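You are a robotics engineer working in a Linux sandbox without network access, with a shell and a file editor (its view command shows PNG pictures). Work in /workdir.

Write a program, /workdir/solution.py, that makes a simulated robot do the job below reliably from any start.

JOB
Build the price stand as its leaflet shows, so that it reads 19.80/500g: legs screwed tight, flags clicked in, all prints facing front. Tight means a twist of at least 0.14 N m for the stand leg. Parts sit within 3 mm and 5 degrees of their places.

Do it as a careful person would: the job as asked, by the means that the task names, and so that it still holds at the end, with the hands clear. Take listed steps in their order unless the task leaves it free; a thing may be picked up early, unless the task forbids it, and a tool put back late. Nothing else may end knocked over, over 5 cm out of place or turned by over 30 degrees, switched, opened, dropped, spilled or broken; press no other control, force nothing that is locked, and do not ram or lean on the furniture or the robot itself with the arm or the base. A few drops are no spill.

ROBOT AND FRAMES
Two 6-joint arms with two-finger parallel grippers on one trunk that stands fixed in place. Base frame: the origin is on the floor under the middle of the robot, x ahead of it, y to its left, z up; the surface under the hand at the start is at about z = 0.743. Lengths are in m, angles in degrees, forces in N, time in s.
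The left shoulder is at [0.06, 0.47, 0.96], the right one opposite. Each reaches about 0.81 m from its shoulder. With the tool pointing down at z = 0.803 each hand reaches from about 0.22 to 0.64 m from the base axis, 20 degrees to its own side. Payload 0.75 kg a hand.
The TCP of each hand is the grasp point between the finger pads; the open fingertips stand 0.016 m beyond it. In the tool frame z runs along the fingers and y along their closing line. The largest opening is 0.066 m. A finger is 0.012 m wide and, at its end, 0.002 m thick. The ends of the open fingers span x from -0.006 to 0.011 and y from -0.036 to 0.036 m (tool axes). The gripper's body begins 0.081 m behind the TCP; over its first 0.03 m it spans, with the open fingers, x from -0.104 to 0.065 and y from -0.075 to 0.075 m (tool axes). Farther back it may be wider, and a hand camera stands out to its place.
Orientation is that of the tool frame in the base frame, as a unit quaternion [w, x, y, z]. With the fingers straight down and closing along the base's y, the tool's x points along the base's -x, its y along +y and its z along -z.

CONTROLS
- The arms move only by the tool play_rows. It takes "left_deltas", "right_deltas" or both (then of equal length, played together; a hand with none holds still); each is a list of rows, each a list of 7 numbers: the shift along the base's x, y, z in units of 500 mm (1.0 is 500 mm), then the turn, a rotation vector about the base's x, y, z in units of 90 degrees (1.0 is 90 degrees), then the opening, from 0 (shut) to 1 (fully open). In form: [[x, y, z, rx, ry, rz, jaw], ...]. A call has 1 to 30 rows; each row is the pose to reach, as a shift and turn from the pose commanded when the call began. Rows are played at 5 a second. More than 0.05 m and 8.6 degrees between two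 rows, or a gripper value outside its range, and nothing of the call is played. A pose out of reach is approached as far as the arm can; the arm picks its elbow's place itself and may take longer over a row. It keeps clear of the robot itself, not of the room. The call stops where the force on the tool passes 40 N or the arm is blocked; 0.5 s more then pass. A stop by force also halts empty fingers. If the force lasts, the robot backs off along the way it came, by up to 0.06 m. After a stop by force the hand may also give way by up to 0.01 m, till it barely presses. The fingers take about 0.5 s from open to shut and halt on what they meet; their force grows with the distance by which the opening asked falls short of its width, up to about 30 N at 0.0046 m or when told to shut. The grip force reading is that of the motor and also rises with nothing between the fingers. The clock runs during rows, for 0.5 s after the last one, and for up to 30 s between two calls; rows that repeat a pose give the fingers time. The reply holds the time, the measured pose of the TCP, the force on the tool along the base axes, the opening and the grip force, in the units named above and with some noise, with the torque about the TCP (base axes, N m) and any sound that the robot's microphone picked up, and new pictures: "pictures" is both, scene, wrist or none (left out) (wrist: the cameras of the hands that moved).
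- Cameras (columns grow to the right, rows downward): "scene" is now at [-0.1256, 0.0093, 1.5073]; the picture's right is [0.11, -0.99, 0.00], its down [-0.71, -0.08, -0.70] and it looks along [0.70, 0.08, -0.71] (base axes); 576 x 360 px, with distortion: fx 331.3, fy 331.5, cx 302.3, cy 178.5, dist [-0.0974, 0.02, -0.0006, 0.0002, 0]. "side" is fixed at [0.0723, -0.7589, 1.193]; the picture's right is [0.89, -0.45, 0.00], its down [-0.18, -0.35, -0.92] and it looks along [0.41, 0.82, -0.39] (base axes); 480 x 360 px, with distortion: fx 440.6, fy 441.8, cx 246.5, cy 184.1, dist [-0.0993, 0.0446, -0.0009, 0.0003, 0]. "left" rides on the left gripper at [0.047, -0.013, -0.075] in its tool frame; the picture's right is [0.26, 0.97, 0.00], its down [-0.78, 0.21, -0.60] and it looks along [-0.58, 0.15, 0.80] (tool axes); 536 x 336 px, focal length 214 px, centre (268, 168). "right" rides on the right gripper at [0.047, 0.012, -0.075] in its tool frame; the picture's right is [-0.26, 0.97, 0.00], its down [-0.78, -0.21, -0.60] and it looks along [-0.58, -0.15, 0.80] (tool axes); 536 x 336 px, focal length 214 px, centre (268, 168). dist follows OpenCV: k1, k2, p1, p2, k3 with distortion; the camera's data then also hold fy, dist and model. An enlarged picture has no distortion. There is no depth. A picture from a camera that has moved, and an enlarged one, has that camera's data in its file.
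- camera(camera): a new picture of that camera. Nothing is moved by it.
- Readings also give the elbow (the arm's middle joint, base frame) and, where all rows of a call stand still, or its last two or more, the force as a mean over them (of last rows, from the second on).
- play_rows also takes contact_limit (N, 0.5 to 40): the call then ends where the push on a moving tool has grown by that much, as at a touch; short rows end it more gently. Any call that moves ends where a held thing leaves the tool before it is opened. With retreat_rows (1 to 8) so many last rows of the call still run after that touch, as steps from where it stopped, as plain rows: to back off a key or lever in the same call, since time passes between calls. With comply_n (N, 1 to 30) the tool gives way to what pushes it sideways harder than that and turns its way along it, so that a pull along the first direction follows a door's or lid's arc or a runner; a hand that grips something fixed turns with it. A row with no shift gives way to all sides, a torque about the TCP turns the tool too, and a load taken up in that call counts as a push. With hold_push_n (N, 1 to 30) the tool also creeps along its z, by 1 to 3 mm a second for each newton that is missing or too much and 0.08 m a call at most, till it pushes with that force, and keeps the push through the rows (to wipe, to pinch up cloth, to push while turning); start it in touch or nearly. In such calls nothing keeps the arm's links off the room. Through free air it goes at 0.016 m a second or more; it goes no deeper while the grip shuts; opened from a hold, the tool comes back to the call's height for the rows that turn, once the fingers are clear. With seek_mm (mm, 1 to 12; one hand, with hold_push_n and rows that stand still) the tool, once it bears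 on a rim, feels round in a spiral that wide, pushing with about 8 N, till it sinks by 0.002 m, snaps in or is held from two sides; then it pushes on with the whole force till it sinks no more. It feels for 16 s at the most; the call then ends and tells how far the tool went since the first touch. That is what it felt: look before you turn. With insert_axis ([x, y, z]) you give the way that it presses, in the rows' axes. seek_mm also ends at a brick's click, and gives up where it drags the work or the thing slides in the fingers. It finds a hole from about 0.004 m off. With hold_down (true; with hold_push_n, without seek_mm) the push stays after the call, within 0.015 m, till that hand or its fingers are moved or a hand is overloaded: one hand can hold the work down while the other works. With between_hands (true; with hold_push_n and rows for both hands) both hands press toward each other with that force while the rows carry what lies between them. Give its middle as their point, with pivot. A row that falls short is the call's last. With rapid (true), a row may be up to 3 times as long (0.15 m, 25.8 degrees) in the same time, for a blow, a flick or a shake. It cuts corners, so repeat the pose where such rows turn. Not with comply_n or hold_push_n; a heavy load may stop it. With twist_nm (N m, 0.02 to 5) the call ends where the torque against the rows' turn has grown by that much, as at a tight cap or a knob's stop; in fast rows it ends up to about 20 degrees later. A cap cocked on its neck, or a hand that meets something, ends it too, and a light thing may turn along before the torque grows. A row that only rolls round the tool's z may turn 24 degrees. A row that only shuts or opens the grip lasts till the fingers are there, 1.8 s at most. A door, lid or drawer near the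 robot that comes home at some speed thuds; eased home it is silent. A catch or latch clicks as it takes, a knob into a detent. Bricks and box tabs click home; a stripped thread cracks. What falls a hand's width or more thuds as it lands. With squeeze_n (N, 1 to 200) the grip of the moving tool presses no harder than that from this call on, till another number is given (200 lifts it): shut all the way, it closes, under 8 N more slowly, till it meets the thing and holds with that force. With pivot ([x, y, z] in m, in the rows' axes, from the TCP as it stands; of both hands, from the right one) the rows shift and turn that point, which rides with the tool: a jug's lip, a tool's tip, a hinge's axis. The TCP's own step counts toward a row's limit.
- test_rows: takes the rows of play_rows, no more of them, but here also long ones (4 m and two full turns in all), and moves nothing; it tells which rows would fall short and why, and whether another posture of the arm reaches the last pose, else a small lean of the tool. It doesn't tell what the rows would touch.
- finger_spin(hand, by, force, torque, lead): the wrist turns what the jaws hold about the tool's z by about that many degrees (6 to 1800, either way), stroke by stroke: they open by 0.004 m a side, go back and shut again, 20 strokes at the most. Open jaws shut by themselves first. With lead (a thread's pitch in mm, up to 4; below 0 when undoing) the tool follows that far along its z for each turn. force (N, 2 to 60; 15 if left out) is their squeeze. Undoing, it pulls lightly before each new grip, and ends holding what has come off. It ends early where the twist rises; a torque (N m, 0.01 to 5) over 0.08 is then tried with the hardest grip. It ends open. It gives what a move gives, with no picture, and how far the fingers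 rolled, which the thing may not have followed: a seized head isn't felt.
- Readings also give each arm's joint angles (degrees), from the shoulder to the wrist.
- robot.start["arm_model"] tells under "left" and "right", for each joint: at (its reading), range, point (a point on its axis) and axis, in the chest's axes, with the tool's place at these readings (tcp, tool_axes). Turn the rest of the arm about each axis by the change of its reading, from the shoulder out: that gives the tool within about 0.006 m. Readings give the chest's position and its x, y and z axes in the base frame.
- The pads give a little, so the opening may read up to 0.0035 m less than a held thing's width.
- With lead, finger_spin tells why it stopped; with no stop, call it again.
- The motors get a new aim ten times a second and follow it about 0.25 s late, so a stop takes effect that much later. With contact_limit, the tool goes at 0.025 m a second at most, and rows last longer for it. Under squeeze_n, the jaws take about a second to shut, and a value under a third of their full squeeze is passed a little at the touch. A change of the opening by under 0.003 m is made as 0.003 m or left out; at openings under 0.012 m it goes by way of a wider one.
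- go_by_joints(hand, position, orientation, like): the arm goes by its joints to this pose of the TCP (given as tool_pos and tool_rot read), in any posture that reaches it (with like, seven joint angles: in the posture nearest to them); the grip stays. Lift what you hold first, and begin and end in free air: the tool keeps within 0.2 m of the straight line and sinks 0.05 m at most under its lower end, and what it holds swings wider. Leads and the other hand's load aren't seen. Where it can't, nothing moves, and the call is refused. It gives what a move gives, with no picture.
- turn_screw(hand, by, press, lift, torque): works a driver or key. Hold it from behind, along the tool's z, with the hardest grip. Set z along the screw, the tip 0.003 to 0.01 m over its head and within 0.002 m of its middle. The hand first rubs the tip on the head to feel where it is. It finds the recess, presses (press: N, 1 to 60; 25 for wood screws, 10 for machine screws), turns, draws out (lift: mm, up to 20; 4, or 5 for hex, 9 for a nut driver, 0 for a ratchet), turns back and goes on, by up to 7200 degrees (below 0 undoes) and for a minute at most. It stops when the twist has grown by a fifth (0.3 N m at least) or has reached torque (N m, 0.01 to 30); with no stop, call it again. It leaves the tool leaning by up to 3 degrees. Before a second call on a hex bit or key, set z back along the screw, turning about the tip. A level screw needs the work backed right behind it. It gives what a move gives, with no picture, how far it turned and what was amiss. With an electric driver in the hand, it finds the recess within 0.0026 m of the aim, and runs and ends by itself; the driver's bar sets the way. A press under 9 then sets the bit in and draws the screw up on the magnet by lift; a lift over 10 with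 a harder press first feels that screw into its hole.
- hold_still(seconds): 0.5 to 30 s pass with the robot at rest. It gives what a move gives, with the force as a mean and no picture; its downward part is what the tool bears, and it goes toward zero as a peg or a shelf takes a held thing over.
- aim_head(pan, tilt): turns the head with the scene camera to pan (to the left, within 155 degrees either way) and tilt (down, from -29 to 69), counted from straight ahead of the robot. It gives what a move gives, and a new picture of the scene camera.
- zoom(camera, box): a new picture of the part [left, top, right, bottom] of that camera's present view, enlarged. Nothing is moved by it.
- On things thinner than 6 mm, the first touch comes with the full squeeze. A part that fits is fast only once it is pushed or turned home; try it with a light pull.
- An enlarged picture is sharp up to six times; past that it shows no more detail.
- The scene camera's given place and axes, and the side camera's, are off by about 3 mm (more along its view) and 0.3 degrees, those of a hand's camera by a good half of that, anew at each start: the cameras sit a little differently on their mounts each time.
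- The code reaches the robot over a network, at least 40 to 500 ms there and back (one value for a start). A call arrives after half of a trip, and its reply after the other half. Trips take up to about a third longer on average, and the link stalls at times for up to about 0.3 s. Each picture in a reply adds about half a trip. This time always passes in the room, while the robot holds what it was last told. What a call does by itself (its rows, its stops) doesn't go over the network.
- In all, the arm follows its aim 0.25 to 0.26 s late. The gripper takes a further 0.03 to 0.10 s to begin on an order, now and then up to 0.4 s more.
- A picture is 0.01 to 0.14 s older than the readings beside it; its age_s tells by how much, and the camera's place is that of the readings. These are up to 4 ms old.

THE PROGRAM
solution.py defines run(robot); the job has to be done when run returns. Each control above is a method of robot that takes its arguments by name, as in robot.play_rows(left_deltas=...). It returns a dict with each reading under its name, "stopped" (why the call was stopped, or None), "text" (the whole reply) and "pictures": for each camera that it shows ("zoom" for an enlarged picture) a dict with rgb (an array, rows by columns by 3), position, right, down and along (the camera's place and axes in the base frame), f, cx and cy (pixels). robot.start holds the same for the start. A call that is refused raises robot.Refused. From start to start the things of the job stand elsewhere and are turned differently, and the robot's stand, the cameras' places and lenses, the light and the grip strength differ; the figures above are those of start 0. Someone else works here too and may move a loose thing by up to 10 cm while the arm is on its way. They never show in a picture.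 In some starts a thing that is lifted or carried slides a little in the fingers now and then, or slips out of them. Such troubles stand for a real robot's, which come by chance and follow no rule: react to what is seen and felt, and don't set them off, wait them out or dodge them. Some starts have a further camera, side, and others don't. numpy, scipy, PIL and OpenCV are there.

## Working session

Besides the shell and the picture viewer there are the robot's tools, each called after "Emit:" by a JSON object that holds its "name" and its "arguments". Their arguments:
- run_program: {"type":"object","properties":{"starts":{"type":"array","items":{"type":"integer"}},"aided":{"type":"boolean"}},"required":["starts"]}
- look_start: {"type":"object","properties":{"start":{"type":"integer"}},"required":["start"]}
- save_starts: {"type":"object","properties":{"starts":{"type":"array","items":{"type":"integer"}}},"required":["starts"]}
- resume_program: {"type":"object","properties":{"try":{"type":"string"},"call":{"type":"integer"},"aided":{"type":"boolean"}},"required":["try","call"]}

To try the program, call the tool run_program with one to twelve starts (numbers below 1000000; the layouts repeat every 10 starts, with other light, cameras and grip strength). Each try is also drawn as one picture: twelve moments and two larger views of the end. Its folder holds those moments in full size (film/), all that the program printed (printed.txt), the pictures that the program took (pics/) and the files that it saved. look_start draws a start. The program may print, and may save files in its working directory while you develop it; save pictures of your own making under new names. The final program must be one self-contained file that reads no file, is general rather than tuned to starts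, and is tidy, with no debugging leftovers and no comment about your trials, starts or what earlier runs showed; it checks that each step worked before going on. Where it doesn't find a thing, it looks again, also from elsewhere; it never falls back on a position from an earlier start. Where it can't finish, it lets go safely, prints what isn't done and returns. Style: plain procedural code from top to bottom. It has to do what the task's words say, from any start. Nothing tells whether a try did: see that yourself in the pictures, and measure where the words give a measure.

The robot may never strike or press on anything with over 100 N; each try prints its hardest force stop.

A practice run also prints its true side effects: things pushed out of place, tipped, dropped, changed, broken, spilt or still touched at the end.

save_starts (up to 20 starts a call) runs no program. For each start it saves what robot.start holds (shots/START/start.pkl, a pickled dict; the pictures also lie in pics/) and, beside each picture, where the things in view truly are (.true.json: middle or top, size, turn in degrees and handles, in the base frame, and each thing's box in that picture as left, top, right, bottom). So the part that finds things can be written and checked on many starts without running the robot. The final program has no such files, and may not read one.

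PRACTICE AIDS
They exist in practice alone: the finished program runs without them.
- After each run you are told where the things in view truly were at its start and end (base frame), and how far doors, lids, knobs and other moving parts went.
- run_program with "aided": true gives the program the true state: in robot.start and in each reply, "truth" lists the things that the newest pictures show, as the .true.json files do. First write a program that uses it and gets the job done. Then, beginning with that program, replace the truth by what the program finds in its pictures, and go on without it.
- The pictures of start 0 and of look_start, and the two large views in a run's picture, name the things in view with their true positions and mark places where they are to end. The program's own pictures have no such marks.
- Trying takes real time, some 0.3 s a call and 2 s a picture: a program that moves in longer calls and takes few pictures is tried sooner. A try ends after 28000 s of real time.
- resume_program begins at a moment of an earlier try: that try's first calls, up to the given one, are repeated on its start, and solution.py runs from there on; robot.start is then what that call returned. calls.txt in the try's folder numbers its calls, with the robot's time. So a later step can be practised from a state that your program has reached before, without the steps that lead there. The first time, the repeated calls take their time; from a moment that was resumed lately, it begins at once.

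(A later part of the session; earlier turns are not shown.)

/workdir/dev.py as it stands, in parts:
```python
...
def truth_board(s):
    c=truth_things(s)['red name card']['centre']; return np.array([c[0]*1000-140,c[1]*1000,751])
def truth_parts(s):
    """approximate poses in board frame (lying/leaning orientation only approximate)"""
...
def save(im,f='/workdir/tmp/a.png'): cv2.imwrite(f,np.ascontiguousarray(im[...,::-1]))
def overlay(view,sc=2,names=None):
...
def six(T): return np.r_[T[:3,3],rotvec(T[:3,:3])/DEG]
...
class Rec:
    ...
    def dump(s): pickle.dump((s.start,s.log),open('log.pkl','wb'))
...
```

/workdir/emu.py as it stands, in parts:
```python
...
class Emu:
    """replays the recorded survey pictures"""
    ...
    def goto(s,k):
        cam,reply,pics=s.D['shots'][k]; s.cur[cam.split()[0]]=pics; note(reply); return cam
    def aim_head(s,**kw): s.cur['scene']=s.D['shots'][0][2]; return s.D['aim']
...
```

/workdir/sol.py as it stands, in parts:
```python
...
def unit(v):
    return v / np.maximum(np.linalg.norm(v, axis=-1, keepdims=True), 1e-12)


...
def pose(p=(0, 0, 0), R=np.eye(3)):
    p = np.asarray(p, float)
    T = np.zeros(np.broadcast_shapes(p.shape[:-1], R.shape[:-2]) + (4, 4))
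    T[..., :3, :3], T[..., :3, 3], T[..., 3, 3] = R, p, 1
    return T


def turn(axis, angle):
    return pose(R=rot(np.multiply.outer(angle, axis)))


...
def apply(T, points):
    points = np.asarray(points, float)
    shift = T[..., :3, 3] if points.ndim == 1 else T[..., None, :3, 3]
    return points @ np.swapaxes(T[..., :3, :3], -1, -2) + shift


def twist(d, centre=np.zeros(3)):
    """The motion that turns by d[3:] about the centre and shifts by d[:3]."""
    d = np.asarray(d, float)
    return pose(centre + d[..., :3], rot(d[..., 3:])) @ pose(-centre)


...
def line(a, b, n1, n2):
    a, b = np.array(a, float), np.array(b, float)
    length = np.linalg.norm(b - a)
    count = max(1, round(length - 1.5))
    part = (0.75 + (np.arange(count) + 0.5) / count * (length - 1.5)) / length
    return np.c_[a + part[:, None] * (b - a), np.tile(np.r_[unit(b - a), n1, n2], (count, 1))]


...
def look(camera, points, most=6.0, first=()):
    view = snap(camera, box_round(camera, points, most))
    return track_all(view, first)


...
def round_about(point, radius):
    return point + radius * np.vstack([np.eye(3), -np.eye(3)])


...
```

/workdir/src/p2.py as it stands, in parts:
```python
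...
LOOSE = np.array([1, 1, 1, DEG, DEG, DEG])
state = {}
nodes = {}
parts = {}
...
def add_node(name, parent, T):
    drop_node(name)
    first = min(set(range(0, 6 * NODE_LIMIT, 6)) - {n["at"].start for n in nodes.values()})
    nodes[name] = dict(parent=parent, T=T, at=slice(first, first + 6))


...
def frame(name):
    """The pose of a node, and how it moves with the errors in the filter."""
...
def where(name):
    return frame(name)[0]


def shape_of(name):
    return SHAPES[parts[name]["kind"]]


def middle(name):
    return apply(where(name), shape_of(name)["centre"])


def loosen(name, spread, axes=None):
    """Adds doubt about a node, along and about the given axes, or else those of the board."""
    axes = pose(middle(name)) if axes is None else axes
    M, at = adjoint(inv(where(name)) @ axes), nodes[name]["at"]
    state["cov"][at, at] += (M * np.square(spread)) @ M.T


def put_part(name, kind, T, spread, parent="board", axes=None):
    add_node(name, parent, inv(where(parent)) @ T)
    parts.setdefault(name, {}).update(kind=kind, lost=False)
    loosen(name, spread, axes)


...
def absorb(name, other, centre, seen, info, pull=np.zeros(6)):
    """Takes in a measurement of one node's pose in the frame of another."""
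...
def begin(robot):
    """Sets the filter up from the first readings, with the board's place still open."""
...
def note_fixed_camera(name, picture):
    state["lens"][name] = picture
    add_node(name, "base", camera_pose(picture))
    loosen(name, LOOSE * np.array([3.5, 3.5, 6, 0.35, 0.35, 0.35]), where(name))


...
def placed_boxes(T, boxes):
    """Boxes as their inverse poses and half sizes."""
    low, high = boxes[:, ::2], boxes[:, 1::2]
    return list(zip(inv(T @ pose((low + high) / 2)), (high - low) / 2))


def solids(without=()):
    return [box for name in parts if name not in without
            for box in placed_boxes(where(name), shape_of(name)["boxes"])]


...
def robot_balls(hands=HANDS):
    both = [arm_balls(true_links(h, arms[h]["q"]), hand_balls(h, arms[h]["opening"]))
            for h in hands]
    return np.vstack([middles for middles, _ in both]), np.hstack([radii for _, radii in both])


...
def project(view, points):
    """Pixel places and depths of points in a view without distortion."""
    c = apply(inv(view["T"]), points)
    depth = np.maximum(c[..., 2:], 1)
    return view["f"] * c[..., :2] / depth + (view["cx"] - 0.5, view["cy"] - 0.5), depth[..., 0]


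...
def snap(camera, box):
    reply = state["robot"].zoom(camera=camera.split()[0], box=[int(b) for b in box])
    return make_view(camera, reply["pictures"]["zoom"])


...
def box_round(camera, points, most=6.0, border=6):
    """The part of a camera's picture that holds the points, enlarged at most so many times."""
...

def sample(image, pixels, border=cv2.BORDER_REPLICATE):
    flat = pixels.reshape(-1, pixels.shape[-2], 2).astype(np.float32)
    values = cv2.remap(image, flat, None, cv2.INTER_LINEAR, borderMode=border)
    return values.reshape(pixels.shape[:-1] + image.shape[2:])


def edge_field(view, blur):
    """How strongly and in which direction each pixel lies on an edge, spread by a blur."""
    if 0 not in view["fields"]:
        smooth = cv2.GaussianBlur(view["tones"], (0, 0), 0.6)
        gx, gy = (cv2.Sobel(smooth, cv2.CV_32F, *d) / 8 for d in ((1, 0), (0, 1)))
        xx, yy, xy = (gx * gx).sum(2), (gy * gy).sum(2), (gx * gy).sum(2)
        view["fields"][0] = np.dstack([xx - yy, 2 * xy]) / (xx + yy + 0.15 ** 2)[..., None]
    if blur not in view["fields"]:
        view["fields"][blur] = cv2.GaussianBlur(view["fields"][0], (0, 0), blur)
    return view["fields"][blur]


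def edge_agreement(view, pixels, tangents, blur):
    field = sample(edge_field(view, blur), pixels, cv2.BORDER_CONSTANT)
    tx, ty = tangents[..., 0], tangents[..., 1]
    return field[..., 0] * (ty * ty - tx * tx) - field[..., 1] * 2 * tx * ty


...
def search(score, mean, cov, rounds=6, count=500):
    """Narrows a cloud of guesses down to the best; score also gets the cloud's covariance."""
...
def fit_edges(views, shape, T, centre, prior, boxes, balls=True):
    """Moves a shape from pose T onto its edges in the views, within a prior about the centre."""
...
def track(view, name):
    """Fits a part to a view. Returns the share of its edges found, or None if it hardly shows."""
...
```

```bash
cd /workdir && cp src/p5.py tmp/p5_old.py && cat > src/p5.py <<'E'


# ---------------------------------------------------------------------------- finding things

COUNTS = {"card": 1, "star": 1, "round": 1, "rail": 1, "foot": 1,
          "tile44": 1, "tile30": 8, "tile16": 1, "leg": 2}
WORK_AREA = np.array([(x, y, 0.0) for x in (-235, 270) for y in (-370, 370)])


def outline_of(shape):
    """Some of the edge samples of a shape, with its turned parts taken as prisms."""
    edges = [shape["edges"]]
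    for x, y, profile in shape["lathes"]:
        for (r0, z0), (r1, z1) in zip(profile, profile[1:]):
            for a in np.arange(12 if z1 - z0 > 3 else 0) * 30:
                out, n1, n2 = rot(np.outer((a + np.array([0, -15, 15])) * DEG, EZ)) @ EX
                edges.append(line((x, y, z0) + r0 * out, (x, y, z1) + r1 * out, n1, n2))
    edges = np.vstack(edges)
    return edges[::len(edges) // (280 if shape["lathes"] else 80)]


OUTLINES = {kind: outline_of(shape) for kind, shape in SHAPES.items()}


def tint(view, colour):
    """How far each pixel has a colour, from 0 to 1."""
    r, g, b = np.moveaxis(view["tones"] ** 2, 2, 0)
    most = np.maximum(r, g)
    u, v = (g - b) / most, (r - g) / most
    tests = {"yellow": (u - 0.8 * v - 0.25, v + 0.14, 0.33 - v),
             "orange": (u - 0.18, v - 0.33, 0.75 - v), "red": (v - 0.65, 0.18 - u),
             "green": (u - 0.3, -v - 0.48), None: (0 * u - 1,),
             "dark": (0.62 - most / np.median(most), 0.25 - np.abs(u), 0.25 - np.abs(v))}
    return np.clip(0.5 + np.min(tests[colour], 0) / 0.1, 0, 1)


def open_pixels(view, names):
    """The pixels that show neither the robot nor the named parts."""
    mask = np.ones(view["rgb"].shape[:2], np.float32)
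    for name in names:
        for box in shape_of(name)["boxes"] + np.tile([-1, 1], 3):
            points = [(x, y, z) for x in box[:2] for y in box[2:4] for z in box[4:]]
            pixels, depth = project(view, apply(where(name), points))
            if depth.min() > 10:
                cv2.fillConvexPoly(mask, cv2.convexHull(np.int32(pixels.round())), 0)
    middles, radii = view["balls"]
    for pixel, depth, radius in zip(*project(view, middles), radii):
        if depth > radius + 15:
            cv2.circle(mask, np.int32(pixel).tolist(), int(view["f"] * 1.2 * radius / depth), 0, -1)
    return mask


def outline_scores(view, kind, T, layers, blur):
    """How well the outlines of a part at these poses lie on edges and enclose its colour."""
    edges, scores = OUTLINES[kind], []
    points, inward = edges[:, :3], -2 * (edges[:, 6:9] + edges[:, 9:])
    for T in np.array_split(T, len(T) // 2000 + 1):
        eye = apply(inv(T), view["T"][:3, 3])
        facing = [eye @ n.T > (points * n).sum(1) for n in (edges[:, 6:9], edges[:, 9:])]
        i, j = np.nonzero(facing[0] != facing[1])
        on, along, inside = (project(view, apply(T, points + d)[i, j])[0]
                             for d in (0, edges[:, 3:6], inward))
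        within, beyond = (sample(layers, p, cv2.BORDER_CONSTANT) for p in (inside, 2 * on - inside))
        value = edge_agreement(view, on, unit(along - on), blur) + within[:, 0] - 0.5 * beyond[:, 0]
        weight = within[:, 1]
        scores.append(np.bincount(i, weight * value, len(T)) / np.bincount(i, 0.75 * weight + 0.25, len(T)))
    return np.concatenate(scores)


def terrain(points, names):
    """The height of the table, or of the named parts, under each point."""
    heights = np.full(len(points), TABLE_TOP)
    for T, half in (box for name in names for box in placed_boxes(where(name), shape_of(name)["boxes"])):
        over = (np.abs(apply(T, points)[:, :2]) < half[:2]).all(1)
        heights[over] = np.maximum(heights[over], inv(T)[2, 3] + half[2])
    return heights


def lying_poses(kind):
    """The ways a loose part can rest over the origin, and whether each is a leaning one."""
    tilts = {"leg": (0, 96.6), "foot": (0,), "rail": (0, 90), "card": (90, 70, 45),
             "star": (92,), "round": (92,)}.get(kind, (0, 90, 25, 45, 65))
    ways = [(turn(EY, tilt * DEG), 0 < tilt < 90, 360 if tilt % 90 else 180) for tilt in tilts]
    ways += [(turn(EX, 90 * DEG), False, 180)] * kind.startswith("tile")
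    shape, poses = SHAPES[kind], []
    for T, leaning, span in ways:
        T = T @ pose(-shape["centre"])
        T = up(-apply(T, shape["edges"][:, :3])[:, 2].min()) @ T
        step = 15 if shape["radius"] < 60 else 6
        poses += [(turn(EZ, a * DEG) @ T, leaning) for a in range(0, span, step)]
    return poses


def seats(kind):
    """The holders that a kind of part can sit in, as the parts they belong to and poses there."""
    if kind.startswith("tile"):
        places = [("board", (x, y, 29)) for x, y in RACK_SLOTS]
        places += [("rail", (POCKET_X, y, RAIL_TOP - POCKET_DEPTH + 28))
                   for y, width in POCKETS.values() if width >= int(kind[4:])]
    elif kind in ("star", "round"):
        places = [(parent, (x, s * y, z)) for s in (-1, 1)
                  for parent, x, y, z in (("board", -125, 60, 16), ("rail", 0, HOLE_Y, RAIL_TOP + 1))]
    else:
        places = {"card": [("board", (140, 0, 1)), ("rail", (SLOT_X, 0, RAIL_TOP - SLOT_DEPTH))],
                  "leg": [("foot", (0, y, FOOT_TOP + 4)) for y in (-STUD_Y, STUD_Y)],
                  "rail": [("foot", (0, 0, FOOT_TOP + LEG_SHOULDER))], "foot": []}[kind]
    yaws = np.arange(0, 180, 12) if kind in ("star", "round") else (0,)
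    return [(parent, pose(p) @ turn(EZ, a * DEG)) for parent, p in places for a in yaws if known(parent)]


def known(name):
    return name == "board" or (name in parts and not parts[name]["lost"] and known_node(name))


def known_node(name):
    return nodes[name]["parent"] in HANDS or known(nodes[name]["parent"])


def candidates(view, kind, layers):
    """The best different poses for a part in a view, each with its score and how it rests."""
    shape = SHAPES[kind]
    step = max(4, shape["radius"] / 12)
    grid = np.array(np.meshgrid(*(np.arange(a, b, step) for a, b in WORK_AREA[::3, :2].T), [0]))
    grid = grid.reshape(3, -1).T
    grid[:, 2] = terrain(grid, ["board"] + ["foot"] * (known("foot") and kind != "foot"))
    heart = (0, 0, 112) if kind in ("star", "round") else shape["centre"]
    scale = view["f"] / np.linalg.norm(view["T"][:3, 3] - view["aim"])
    busy = np.linalg.norm(edge_field(view, 0), axis=2) * layers[..., 1]
    seeds = cv2.GaussianBlur(layers[..., 0] if shape["colour"] else 1.3 * busy, (0, 0), 5 * scale)
    poses, rests = [where(parent) @ T for parent, T in seats(kind)], seats(kind)
    rests = [parent + " seat" for parent, _ in rests]
    for T, leaning in lying_poses(kind):
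        shows = sample(seeds, project(view, grid + apply(T, heart))[0], cv2.BORDER_CONSTANT) > 0.4
        poses += list(pose(grid[shows]) @ T)
        rests += ["leaning" if leaning else "lying"] * shows.sum()
    if not poses:
        return []
    poses, rests = np.array(poses), np.array(rests)
    blur = round(max(1, step * scale / 2.5), 1)
    scores = outline_scores(view, kind, poses, layers, blur)
    scores += 0.1 * np.char.endswith(rests, "seat") - 0.08 * (rests == "leaning")
    order, best = np.argsort(-scores)[:3000], []
    hearts, axes = apply(poses[order], heart), np.abs(poses[order, :3, :3])
    left = np.ones(len(order), bool)
    while left.any() and len(best) < 60:
        k = left.argmax()
        best.append(dict(kind=kind, T=poses[order[k]], score=scores[order[k]], rest=rests[order[k]], heart=hearts[k]))
        left &= ((np.linalg.norm(hearts - hearts[k], axis=1) > 3 * step) | (rests[order] != rests[order[k]])
                 | (np.abs(axes - axes[k]).max((1, 2)) > 0.4))
    return best


def layers_for(view, kind):
    beneath = () if kind in ("rail", "foot") else ("rail", "foot")
    free = open_pixels(view, [n for n in parts if n not in ("board", *beneath) and known(n)])
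    return np.dstack([tint(view, SHAPES[kind]["colour"]) * free, free]).astype(np.float32)


def settle(view, guess):
    """Refines a candidate in a closer view. Returns it with its fit and a mark of its worth."""
    kind, T, shape = guess["kind"], guess["T"], SHAPES[guess["kind"]]
    centre, layers = apply(T, shape["centre"]), layers_for(view, kind)
    size = max(3, shape["radius"] / 15)
    spread = LOOSE * {"lying": (size, size, 0.6, 0.8, 0.8, 8 if size < 4 else 3),
                      "leaning": (4, 4, 2, 10, 10, 10)}.get(guess["rest"], (1, 1, 1.5, 1.5, 1.5, 4))
    scale = view["f"] / np.linalg.norm(view["T"][:3, 3] - centre)

    def score(d, cov):
        blur = float(np.clip(2 ** round(np.log2(scale * np.sqrt(cov[0, 0]) / 3)), 1, 8))
        return (outline_scores(view, kind, twist(d, centre) @ T, layers, blur)
                - 0.004 * ((d / spread) ** 2).sum(1))

    d = search(score, np.zeros(6), np.diag(spread ** 2), 4, 150)
    T, centre = twist(d, centre) @ T, centre + d[:3]
    boxes = solids([name for name in parts if not known(name)])
    fit = fit_edges([view], shape, T, centre, np.diag((np.minimum(spread, LOOSE * (1, 1, 1, 3, 3, 2))) ** 2), boxes)
    if fit is None:
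        return None
    mark = fit["support"] + outline_scores(view, kind, fit["T"][None], layers, 1.0)[0] / (2 if shape["colour"] else 1)
    return dict(guess, fit=fit, spread=spread, mark=mark - 0.08 * (guess["rest"] == "leaning"))


def missing(kind):
    return COUNTS[kind] - sum(parts[name]["kind"] == kind and known(name) for name in parts)


def find_in(view, kinds):
    """Looks for the missing parts of these kinds in a view, each then in an enlarged one."""
    camera, found = view["camera"], []
    guesses = [g for kind in kinds if missing(kind) > 0 for g in candidates(view, kind, layers_for(view, kind))]
    guesses.sort(key=lambda g: -g["score"])
    failures = 0
    while guesses and failures < 4 and any(missing(kind) > 0 for kind in kinds):
        first, shape = guesses[0], SHAPES[guesses[0]["kind"]]
        spot = project(view, first["heart"][None])[0][0]
        scale = view["f"] / np.linalg.norm(view["T"][:3, 3] - first["heart"])
        near = [np.linalg.norm(project(view, g["heart"][None])[0][0] - spot) < 0.5 * shape["radius"] * scale for g in guesses]
        rivals = [g for g, n in zip(guesses, near) if n and g["score"] > first["score"] - 0.3][:6]
        guesses = [g for g, n in zip(guesses, near) if not n]
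        if first["score"] < (0.5 if shape["colour"] else 0.2):
            break
        close = snap(camera, box_round(camera, round_about(apply(first["T"], shape["centre"]), shape["radius"] + 12)))
        rivals = [r for r in (settle(close, g) for g in rivals) if r]
        best = max(rivals, key=lambda r: r["mark"], default=None)
        state["debug"](close, first, rivals, best)
        if best and best["fit"]["support"] > 0.6 and best["mark"] > 1.1:
            found.append(adopt(close, best))
            guesses = [g for g in guesses if missing(g["kind"]) > 0]
            layers = {kind: layers_for(view, kind) for kind in kinds}
            for g in guesses:
                g["score"] = min(g["score"], 0.3 + outline_scores(view, g["kind"], g["T"][None], layers[g["kind"]], 1.0)[0])
            guesses.sort(key=lambda g: -g["score"])
        else:
            failures += 1
    return found


def adopt(view, find):
    kind, fit = find["kind"], find["fit"]
    names = [kind] if COUNTS[kind] == 1 else [f"{kind} {k}" for k in range(COUNTS[kind])]
    name = next(name for name in names if not known(name))
    put_part(name, kind, fit["T"], find["spread"], find["rest"][:-5] if find["rest"].endswith("seat") else "board")
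    absorb(name, view["camera"], middle(name), inv(view["T"]) @ fit["T"], fit["info"], fit["pull"])
    return name


def find_board():
    """Finds the board in the head's view and sets the robot's base in the board's frame."""
    view = snap("scene", (0, 0) + state["lens"]["scene"]["rgb"].shape[1::-1])
    edges = SHAPES["board"]["edges"]
    edges = edges[(edges[:, 8] > 0.9) & (edges[:, 2] < 13)][::30]
    size = np.array([1, 1, 1, 0, 0, DEG])

    def score(d, cov=None, blur=2.0):
        if cov is not None:
            blur = 1.0
        T = pose(d[:, :3], rot(d[:, 3:]))
        on, along = (project(view, apply(T, edges[:, :3] + k * edges[:, 3:6]))[0] for k in (0, 1))
        return edge_agreement(view, on, unit(along - on), blur).mean(1)

    grid = np.meshgrid(np.arange(340, 620, 9), np.arange(-260, 260, 9), 751, 0, 0, np.arange(-15, 16, 2.5))
    grid = np.reshape(grid, (6, -1)).T * size
    scores = np.concatenate([score(d) for d in np.array_split(grid, 20)])
    tries = np.array([search(score, grid[k], np.diag((size * (6, 6, 5, 0, 0, 1.2)) ** 2), 4, 100) for k in np.argsort(-scores)[:12]])
    d = tries[score(tries, 1).argmax()]
    add_node("base", "board", inv(pose(d[:3], rot(d[3:]))))
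    loosen("base", LOOSE * (8, 8, 3, 0.05, 0.05, 1), np.eye(4))
    view["T"], view["balls"] = where("scene"), robot_balls()
    fit = track(view, "board")
    return fit and fit["support"]
E
python3 - <<'E'
import re
p='/workdir/src/p2.py'; s=open(p).read()
old=s[s.index('def sample('):s.index('def edge_field')]
new='''def sample(image, pixels, border=cv2.BORDER_REPLICATE):
    flat = pixels.reshape(-1, 2).astype(np.float32)
    rows = np.pad(flat, ((0, 256 - len(flat) % 256), (0, 0))).reshape(-1, 256, 2)
    values = cv2.remap(image, rows, None, cv2.INTER_LINEAR, borderMode=border)
    return values.reshape((-1,) + image.shape[2:])[:len(flat)].reshape(pixels.shape[:-1] + image.shape[2:])


'''
s=s.replace(old,new); open(p,'w').write(s)
E
cat tmp/p5_old.py | sed 1,4d >> src/p5.py
cat > tmp/d1.py <<'E'
from emu import *
import time
S=[int(a) for a in sys.argv[1:]] or range(30,40)
ims=[]
for s in S:
    t0=time.time(); e=Emu(s); begin(e); note_fixed_camera('scene',e.aim_head()['pictures']['scene']); e.goto(0)
    def debug(close,first,rivals,best):
        if len(S)<3 or not best or best['mark']<1.3: print('  ',first['kind'],first['rest'],'%.2f'%first['score'],first['heart'],'|',' '.join('%s:%s %.2f/%.2f'%(r['kind'],r['rest'][:4],r['fit']['support'],r['mark']) for r in rivals))
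    state['debug']=debug
    sup=find_board(); print(s,'board',sup,six(inv(where('base')))[:3]-truth_board(s),six(where('base'))[3:],'%.1fs'%(time.time()-t0))
    for x in (-90,90):
        for y in (-140,140): look('scene',round_about(np.array([x,y,0]),130))
    v=snap('scene',box_round('scene',WORK_AREA)); v['aim']=np.zeros(3)
    for kinds in (['card'],['star'],['round'],['rail'],['foot'],['tile44','tile30','tile16'],['leg']):
        find_in(v,kinds)
    tp=truth_parts(s); err=[]
    for n,(k,T) in tp.items():
        c=apply(T,SHAPES[k]['centre']); d=[(np.linalg.norm(middle(m)-c),m) for m in parts if parts[m]['kind']==k]
        err.append('%s %.0f'%(n,min(d)[0]) if d else n+' NONE')
    print('  ',', '.join(err),'| missing',[k for k in COUNTS if missing(k)],'%.1fs'%(time.time()-t0),e.n)
    v['T']=where('scene'); ims.append(overlay(v,1.6 if len(S)>2 else 2.5,[n for n in parts if n!='board']))
    pickle.dump((dict(cov=state['cov'],lens=state['lens']),nodes,parts,arms),open('/workdir/data/found%d.pkl'%s,'wb'))
save(grid(ims,2 if len(S)>2 else 1))
E
./py tmp/d1.py 30 39
```

```text
30 board 0.8425720620842572 [-4.81 -1.53 -4.39] [-0.    0.   -0.01] 0.9s
   card leaning 1.09 [125.19  -9.81  45.96] | card:lean 0.71/0.86 card:lean 0.83/0.98 card:lean 0.78/0.87 card:lyin 0.70/1.25 card:lean 0.81/1.10 card:lean 0.53/0.74
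   star board seat 1.41 [-125.   60.  128.] | star:boar 0.85/1.66 star:boar 0.59/1.21
   round board seat 1.58 [-125.  -60.  128.] | round:boar 0.88/1.72 round:boar 0.66/1.41
   rail lying 1.42 [81.98 -2.3  17.  ] | rail:lyin 0.95/1.81 rail:lyin 0.75/1.54 rail:lyin 0.72/1.38
   foot lying 1.34 [-27.57  -4.52  12.  ] | foot:lyin 0.99/1.90 foot:lyin 0.99/1.89
   tile16 lying 1.76 [141. 146.  28.] | tile16:lyin 0.72/1.66 tile30:lyin 0.95/1.89 tile16:lyin 0.93/1.84 tile16:lyin 0.78/1.67
   tile30 lying 1.75 [-147.   -6.   28.] | tile30:lyin 1.00/1.96 tile16:lyin 0.98/1.92 tile16:lyin 0.97/1.92 tile16:lyin 0.97/1.88
   tile30 lying 1.73 [ 201. -174.   -3.] | tile30:lyin 0.99/1.95
   tile30 lying 1.69 [ -71. -290.   17.] | tile30:lyin 0.93/1.88 tile30:lyin 0.93/1.88 tile30:lean 0.84/1.47
   tile16 board seat 1.53 [ 116. -225.   29.] | tile16:boar 0.96/1.82 tile16:lyin 0.79/1.55 tile16:lean 0.57/1.37 tile16:lean 0.74/1.46 tile16:lyin 0.66/1.40 tile16:lyin 0.44/1.15
   tile30 board seat 1.50 [-58. 225.  29.] | tile30:boar 0.77/1.69 tile30:lyin 0.75/1.52 tile30:lyin 0.54/1.27 tile30:lean 0.84/1.67
   tile30 board seat 1.45 [116. 225.  29.] | tile30:boar 0.79/1.62 tile30:lean 0.90/1.74 tile30:lyin 0.44/1.12 tile30:lean 0.77/1.61 tile30:lyin 0.62/1.25 tile30:lyin 0.78/1.51
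   tile30 lying 1.43 [-123.  -222.    39.8] | tile30:lyin 0.77/1.56 tile30:boar 0.81/1.67 tile30:lean 0.54/1.20 tile30:lyin 0.45/1.09 tile30:lean 0.72/1.52
   tile44 board seat 1.43 [  0. 225.  29.] | tile44:boar 0.96/1.81 tile44:lyin 0.93/1.62 tile44:lean 0.96/1.82 tile44:lean 0.96/1.81 tile44:lean 0.70/1.55 tile44:lean 0.71/1.56
   leg lying 0.46 [ 41.   362.     1.12] | leg:lyin 0.58/0.95 leg:lyin 0.51/0.87 leg:lyin 0.58/0.97
   leg lying 0.45 [-155.   -222.     12.12] | leg:lyin 0.43/0.87 leg:lyin 0.41/0.73
   leg lying 0.44 [-103.    138.     12.12] | leg:lyin 0.50/1.05 leg:lyin 0.82/1.35
   leg lying 0.43 [-155.    222.     12.12] | leg:lyin 0.37/0.76 leg:lyin 0.46/0.84
   leg lying 0.43 [ 233.   -142.      1.12] | leg:lyin 0.56/1.04 leg:lyin 0.58/0.98 leg:lyin 0.46/0.84 leg:lyin 0.49/0.94
   rail 0, yuan 1, one 1, nine 5, point 2, eight 1, zero 126, weight 7, card 107, leg L 1, leg R 293, star 1, round 1, five 3, three 3, foot 1, seven 11 | missing ['tile30', 'leg'] 27.1s 25
39 board 0.8444924406047516 [-4.78  3.18 -4.58] [-0.   -0.   -0.06] 0.8s
   card leaning 1.14 [125.19 -19.29  45.96] | card:lean 0.68/0.84 card:lean 0.71/0.81 card:lean 0.78/0.87 card:lean 0.76/1.20 card:lyin 0.79/1.34 card:boar 0.99/1.44
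   star board seat 1.37 [-125.   60.  128.] | star:boar 0.87/1.65 star:boar 0.65/1.34 star:boar 0.70/1.36
   round board seat 1.48 [-125.  -60.  128.] | round:boar 0.89/1.66 round:boar 0.79/1.53
   rail lying 1.43 [81.98 -2.3  17.  ] | rail:lyin 0.99/1.88 rail:lyin 0.70/1.52
   foot lying 1.32 [-27.57   5.36  12.  ] | foot:lyin 1.00/1.87
   tile30 lying 1.69 [-155. -126.   28.] | tile30:lyin 0.99/1.94
   tile16 lying 1.64 [ -3. 170.  28.] | tile16:lyin 0.84/1.68 tile30:lyin 0.99/1.95 tile16:lyin 0.84/1.68 tile16:lean 0.60/1.33 tile16:lyin 0.70/1.33 tile16:lyin 0.60/1.27
   tile30 lying 1.61 [-147. -206.   28.] | tile30:lyin 0.94/1.87 tile30:lean 0.71/1.39 tile30:lean 0.83/1.62 tile30:lean 0.93/1.78 tile30:lyin 0.94/1.87
   tile30 lying 1.58 [ 81. 178.  28.] | tile30:lyin 0.95/1.86 tile30:lyin 0.92/1.84 tile30:lean 0.87/1.68 tile30:lean 0.74/1.44 tile30:lyin 0.73/1.56
   tile30 lying 1.57 [-151. -250.   28.] | tile30:lyin 0.96/1.88
   tile16 leaning 1.52 [ 117.   -226.     39.29] | tile16:lean 0.53/1.35 tile16:boar 0.95/1.76 tile16:lean 0.93/1.75 tile16:lyin 0.54/1.28 tile16:lyin 0.90/1.68 tile16:lean 0.84/1.60
   tile44 board seat 1.38 [  0. 225.  29.] | tile44:boar 0.97/1.77 tile44:lyin 0.84/1.45 tile44:lean 0.94/1.75 tile30:lyin 0.62/1.12 tile30:lean 0.54/0.91 tile30:lean 0.62/1.31
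   tile30 board seat 1.38 [-58. 225.  29.] | tile30:boar 0.99/1.83 tile30:lean 0.71/1.37
   tile30 leaning 1.29 [-111.   -226.     39.29] | tile30:lean 0.74/1.52 tile30:boar 0.96/1.69 tile30:lyin 0.49/1.07
   tile30 board seat 1.29 [116. 225.  29.] | tile30:boar 0.98/1.83 tile30:lyin 0.88/1.55 tile30:lean 0.98/1.77 tile30:lyin 0.56/1.08 tile30:lyin 0.62/1.25 tile30:lyin 0.57/1.21
   leg lying 0.53 [ -83.   -166.     12.12] | leg:lyin 0.58/1.13
   leg lying 0.49 [-103.    158.     12.12] | leg:lyin 0.90/1.47
   leg lying 0.47 [-159.    218.     12.12] | leg:lyin 0.37/0.79 leg:lyin 0.43/0.75 leg:lyin 0.46/0.80
   leg lying 0.46 [  69.   -118.     12.12] | leg:lyin 0.54/0.81
   leg lying 0.45 [ 41.   358.     1.12] | leg:lyin 0.51/0.86 leg:lyin 0.50/0.83
   rail 0, yuan 1, one 0, nine 1, point 2, eight 1, zero 1, weight 2, card 3, leg L 2, leg R 329, star 1, round 1, five 2, three 3, foot 1, seven 3 | missing ['leg'] 26.8s 26
```

View /workdir/tmp/a.png

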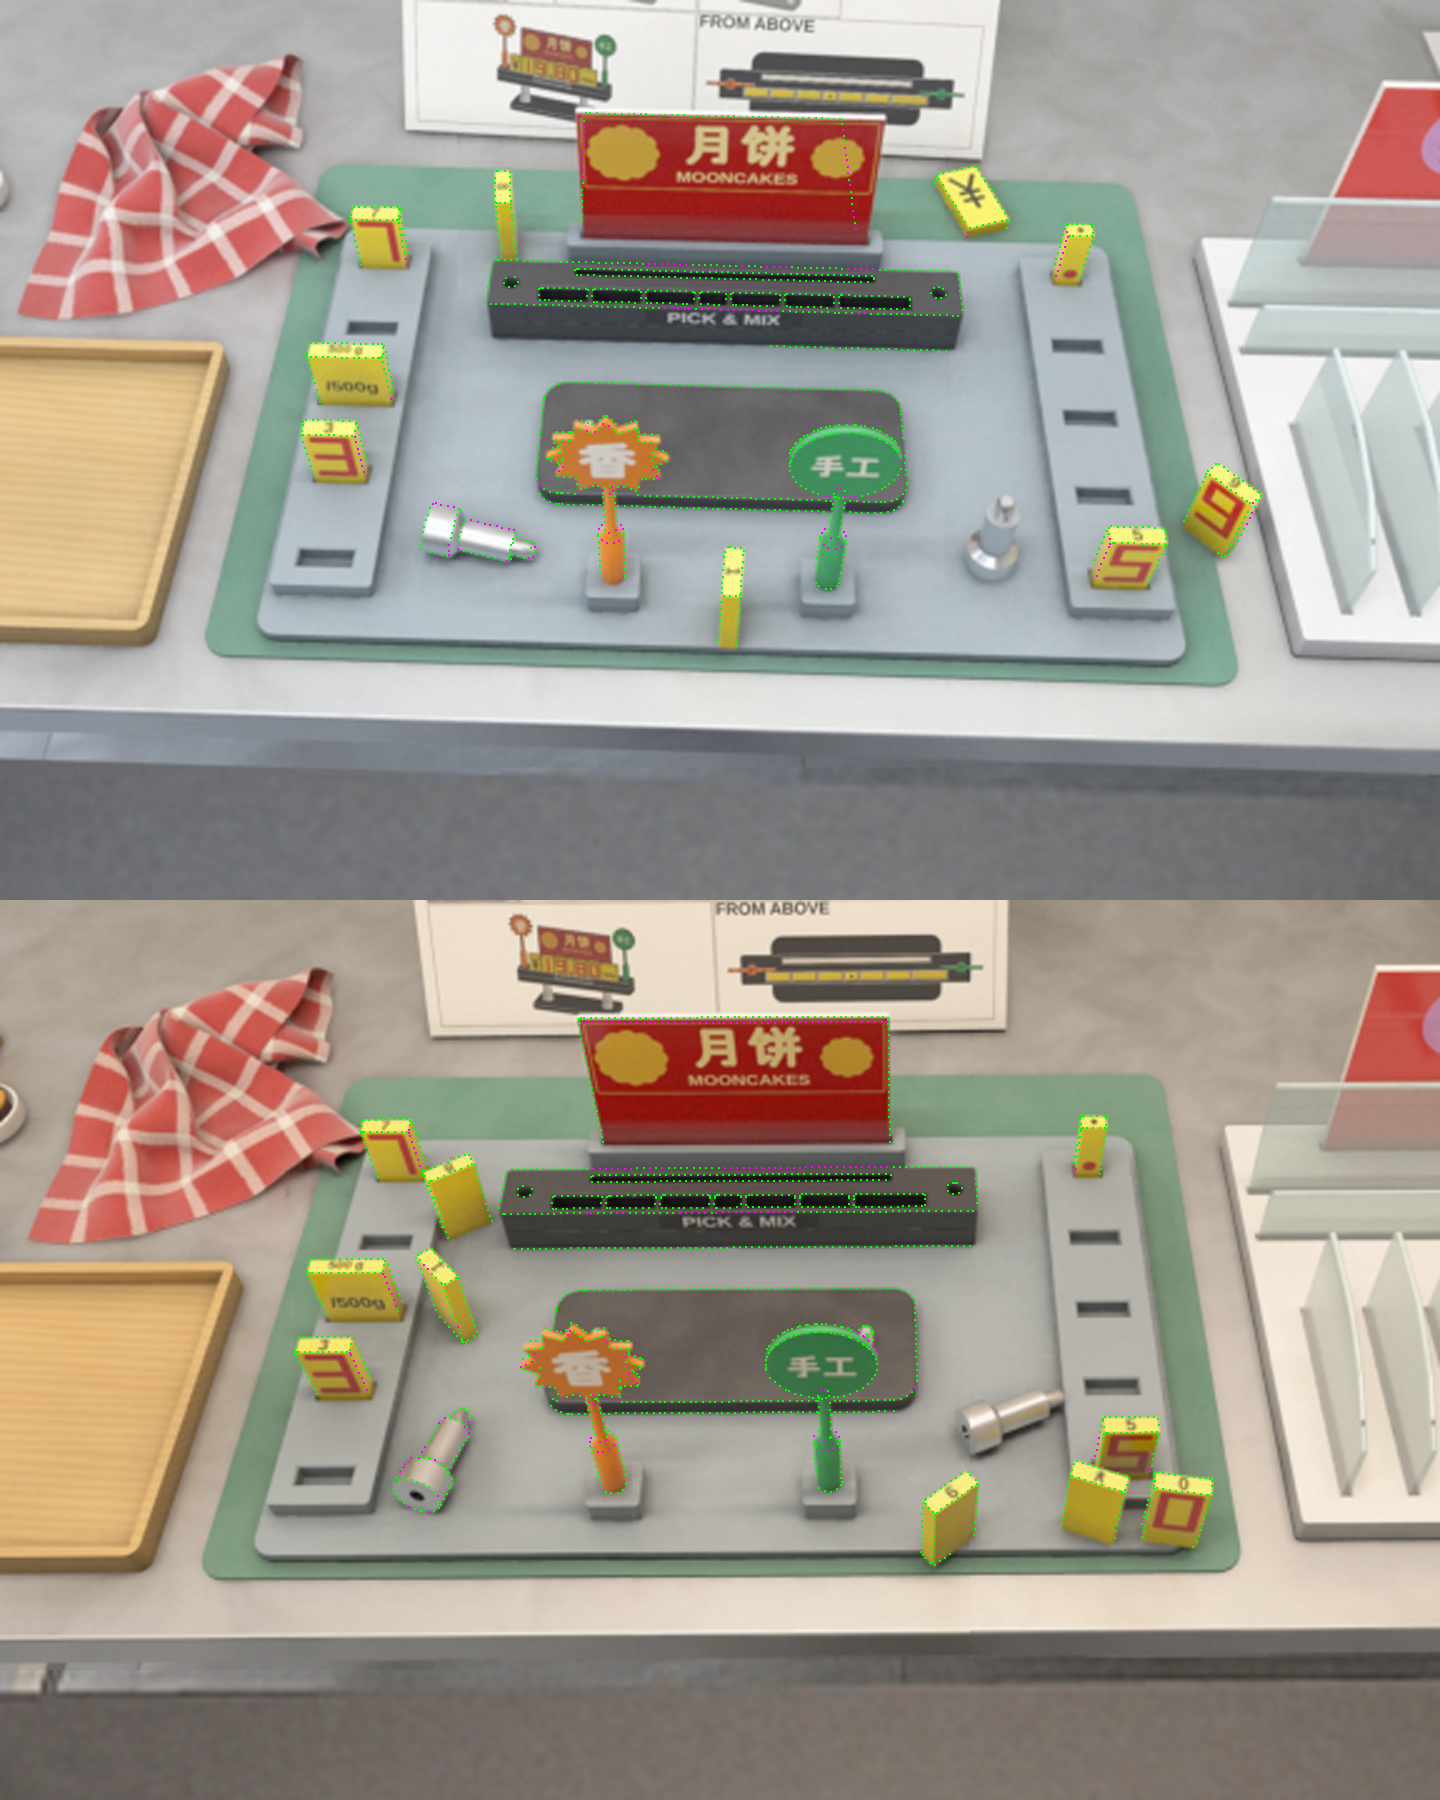

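```bash
cd /workdir && cat > tmp/d2.py <<'E'
from emu import *
ims=[]
for s in (30,33,37,39):
    e=Emu(s); begin(e); note_fixed_camera('scene',e.aim_head()['pictures']['scene']); e.goto(0); find_board()
    v=snap('scene',box_round('scene',WORK_AREA)); track(v,'board')
    scale=v['f']/np.linalg.norm(v['T'][:3,3]); k=int(25*scale)*2+1
    bg=np.sqrt(cv2.medianBlur(v['rgb'],k).astype(np.float32)+4)
    d=v['tones']-bg; lum=d.mean(2); chroma=np.linalg.norm(d-lum[...,None],axis=2)
    a=np.clip(np.abs(lum)/0.8+chroma/0.4,0,1)
    ims+= [v['rgb'],np.dstack([a*255]*3).astype(np.uint8),np.dstack([np.linalg.norm(edge_field(v,0),axis=2)*255]*3).astype(np.uint8)]
save(grid(ims,3))
E
./py tmp/d2.py
```

```text
(no output)
```

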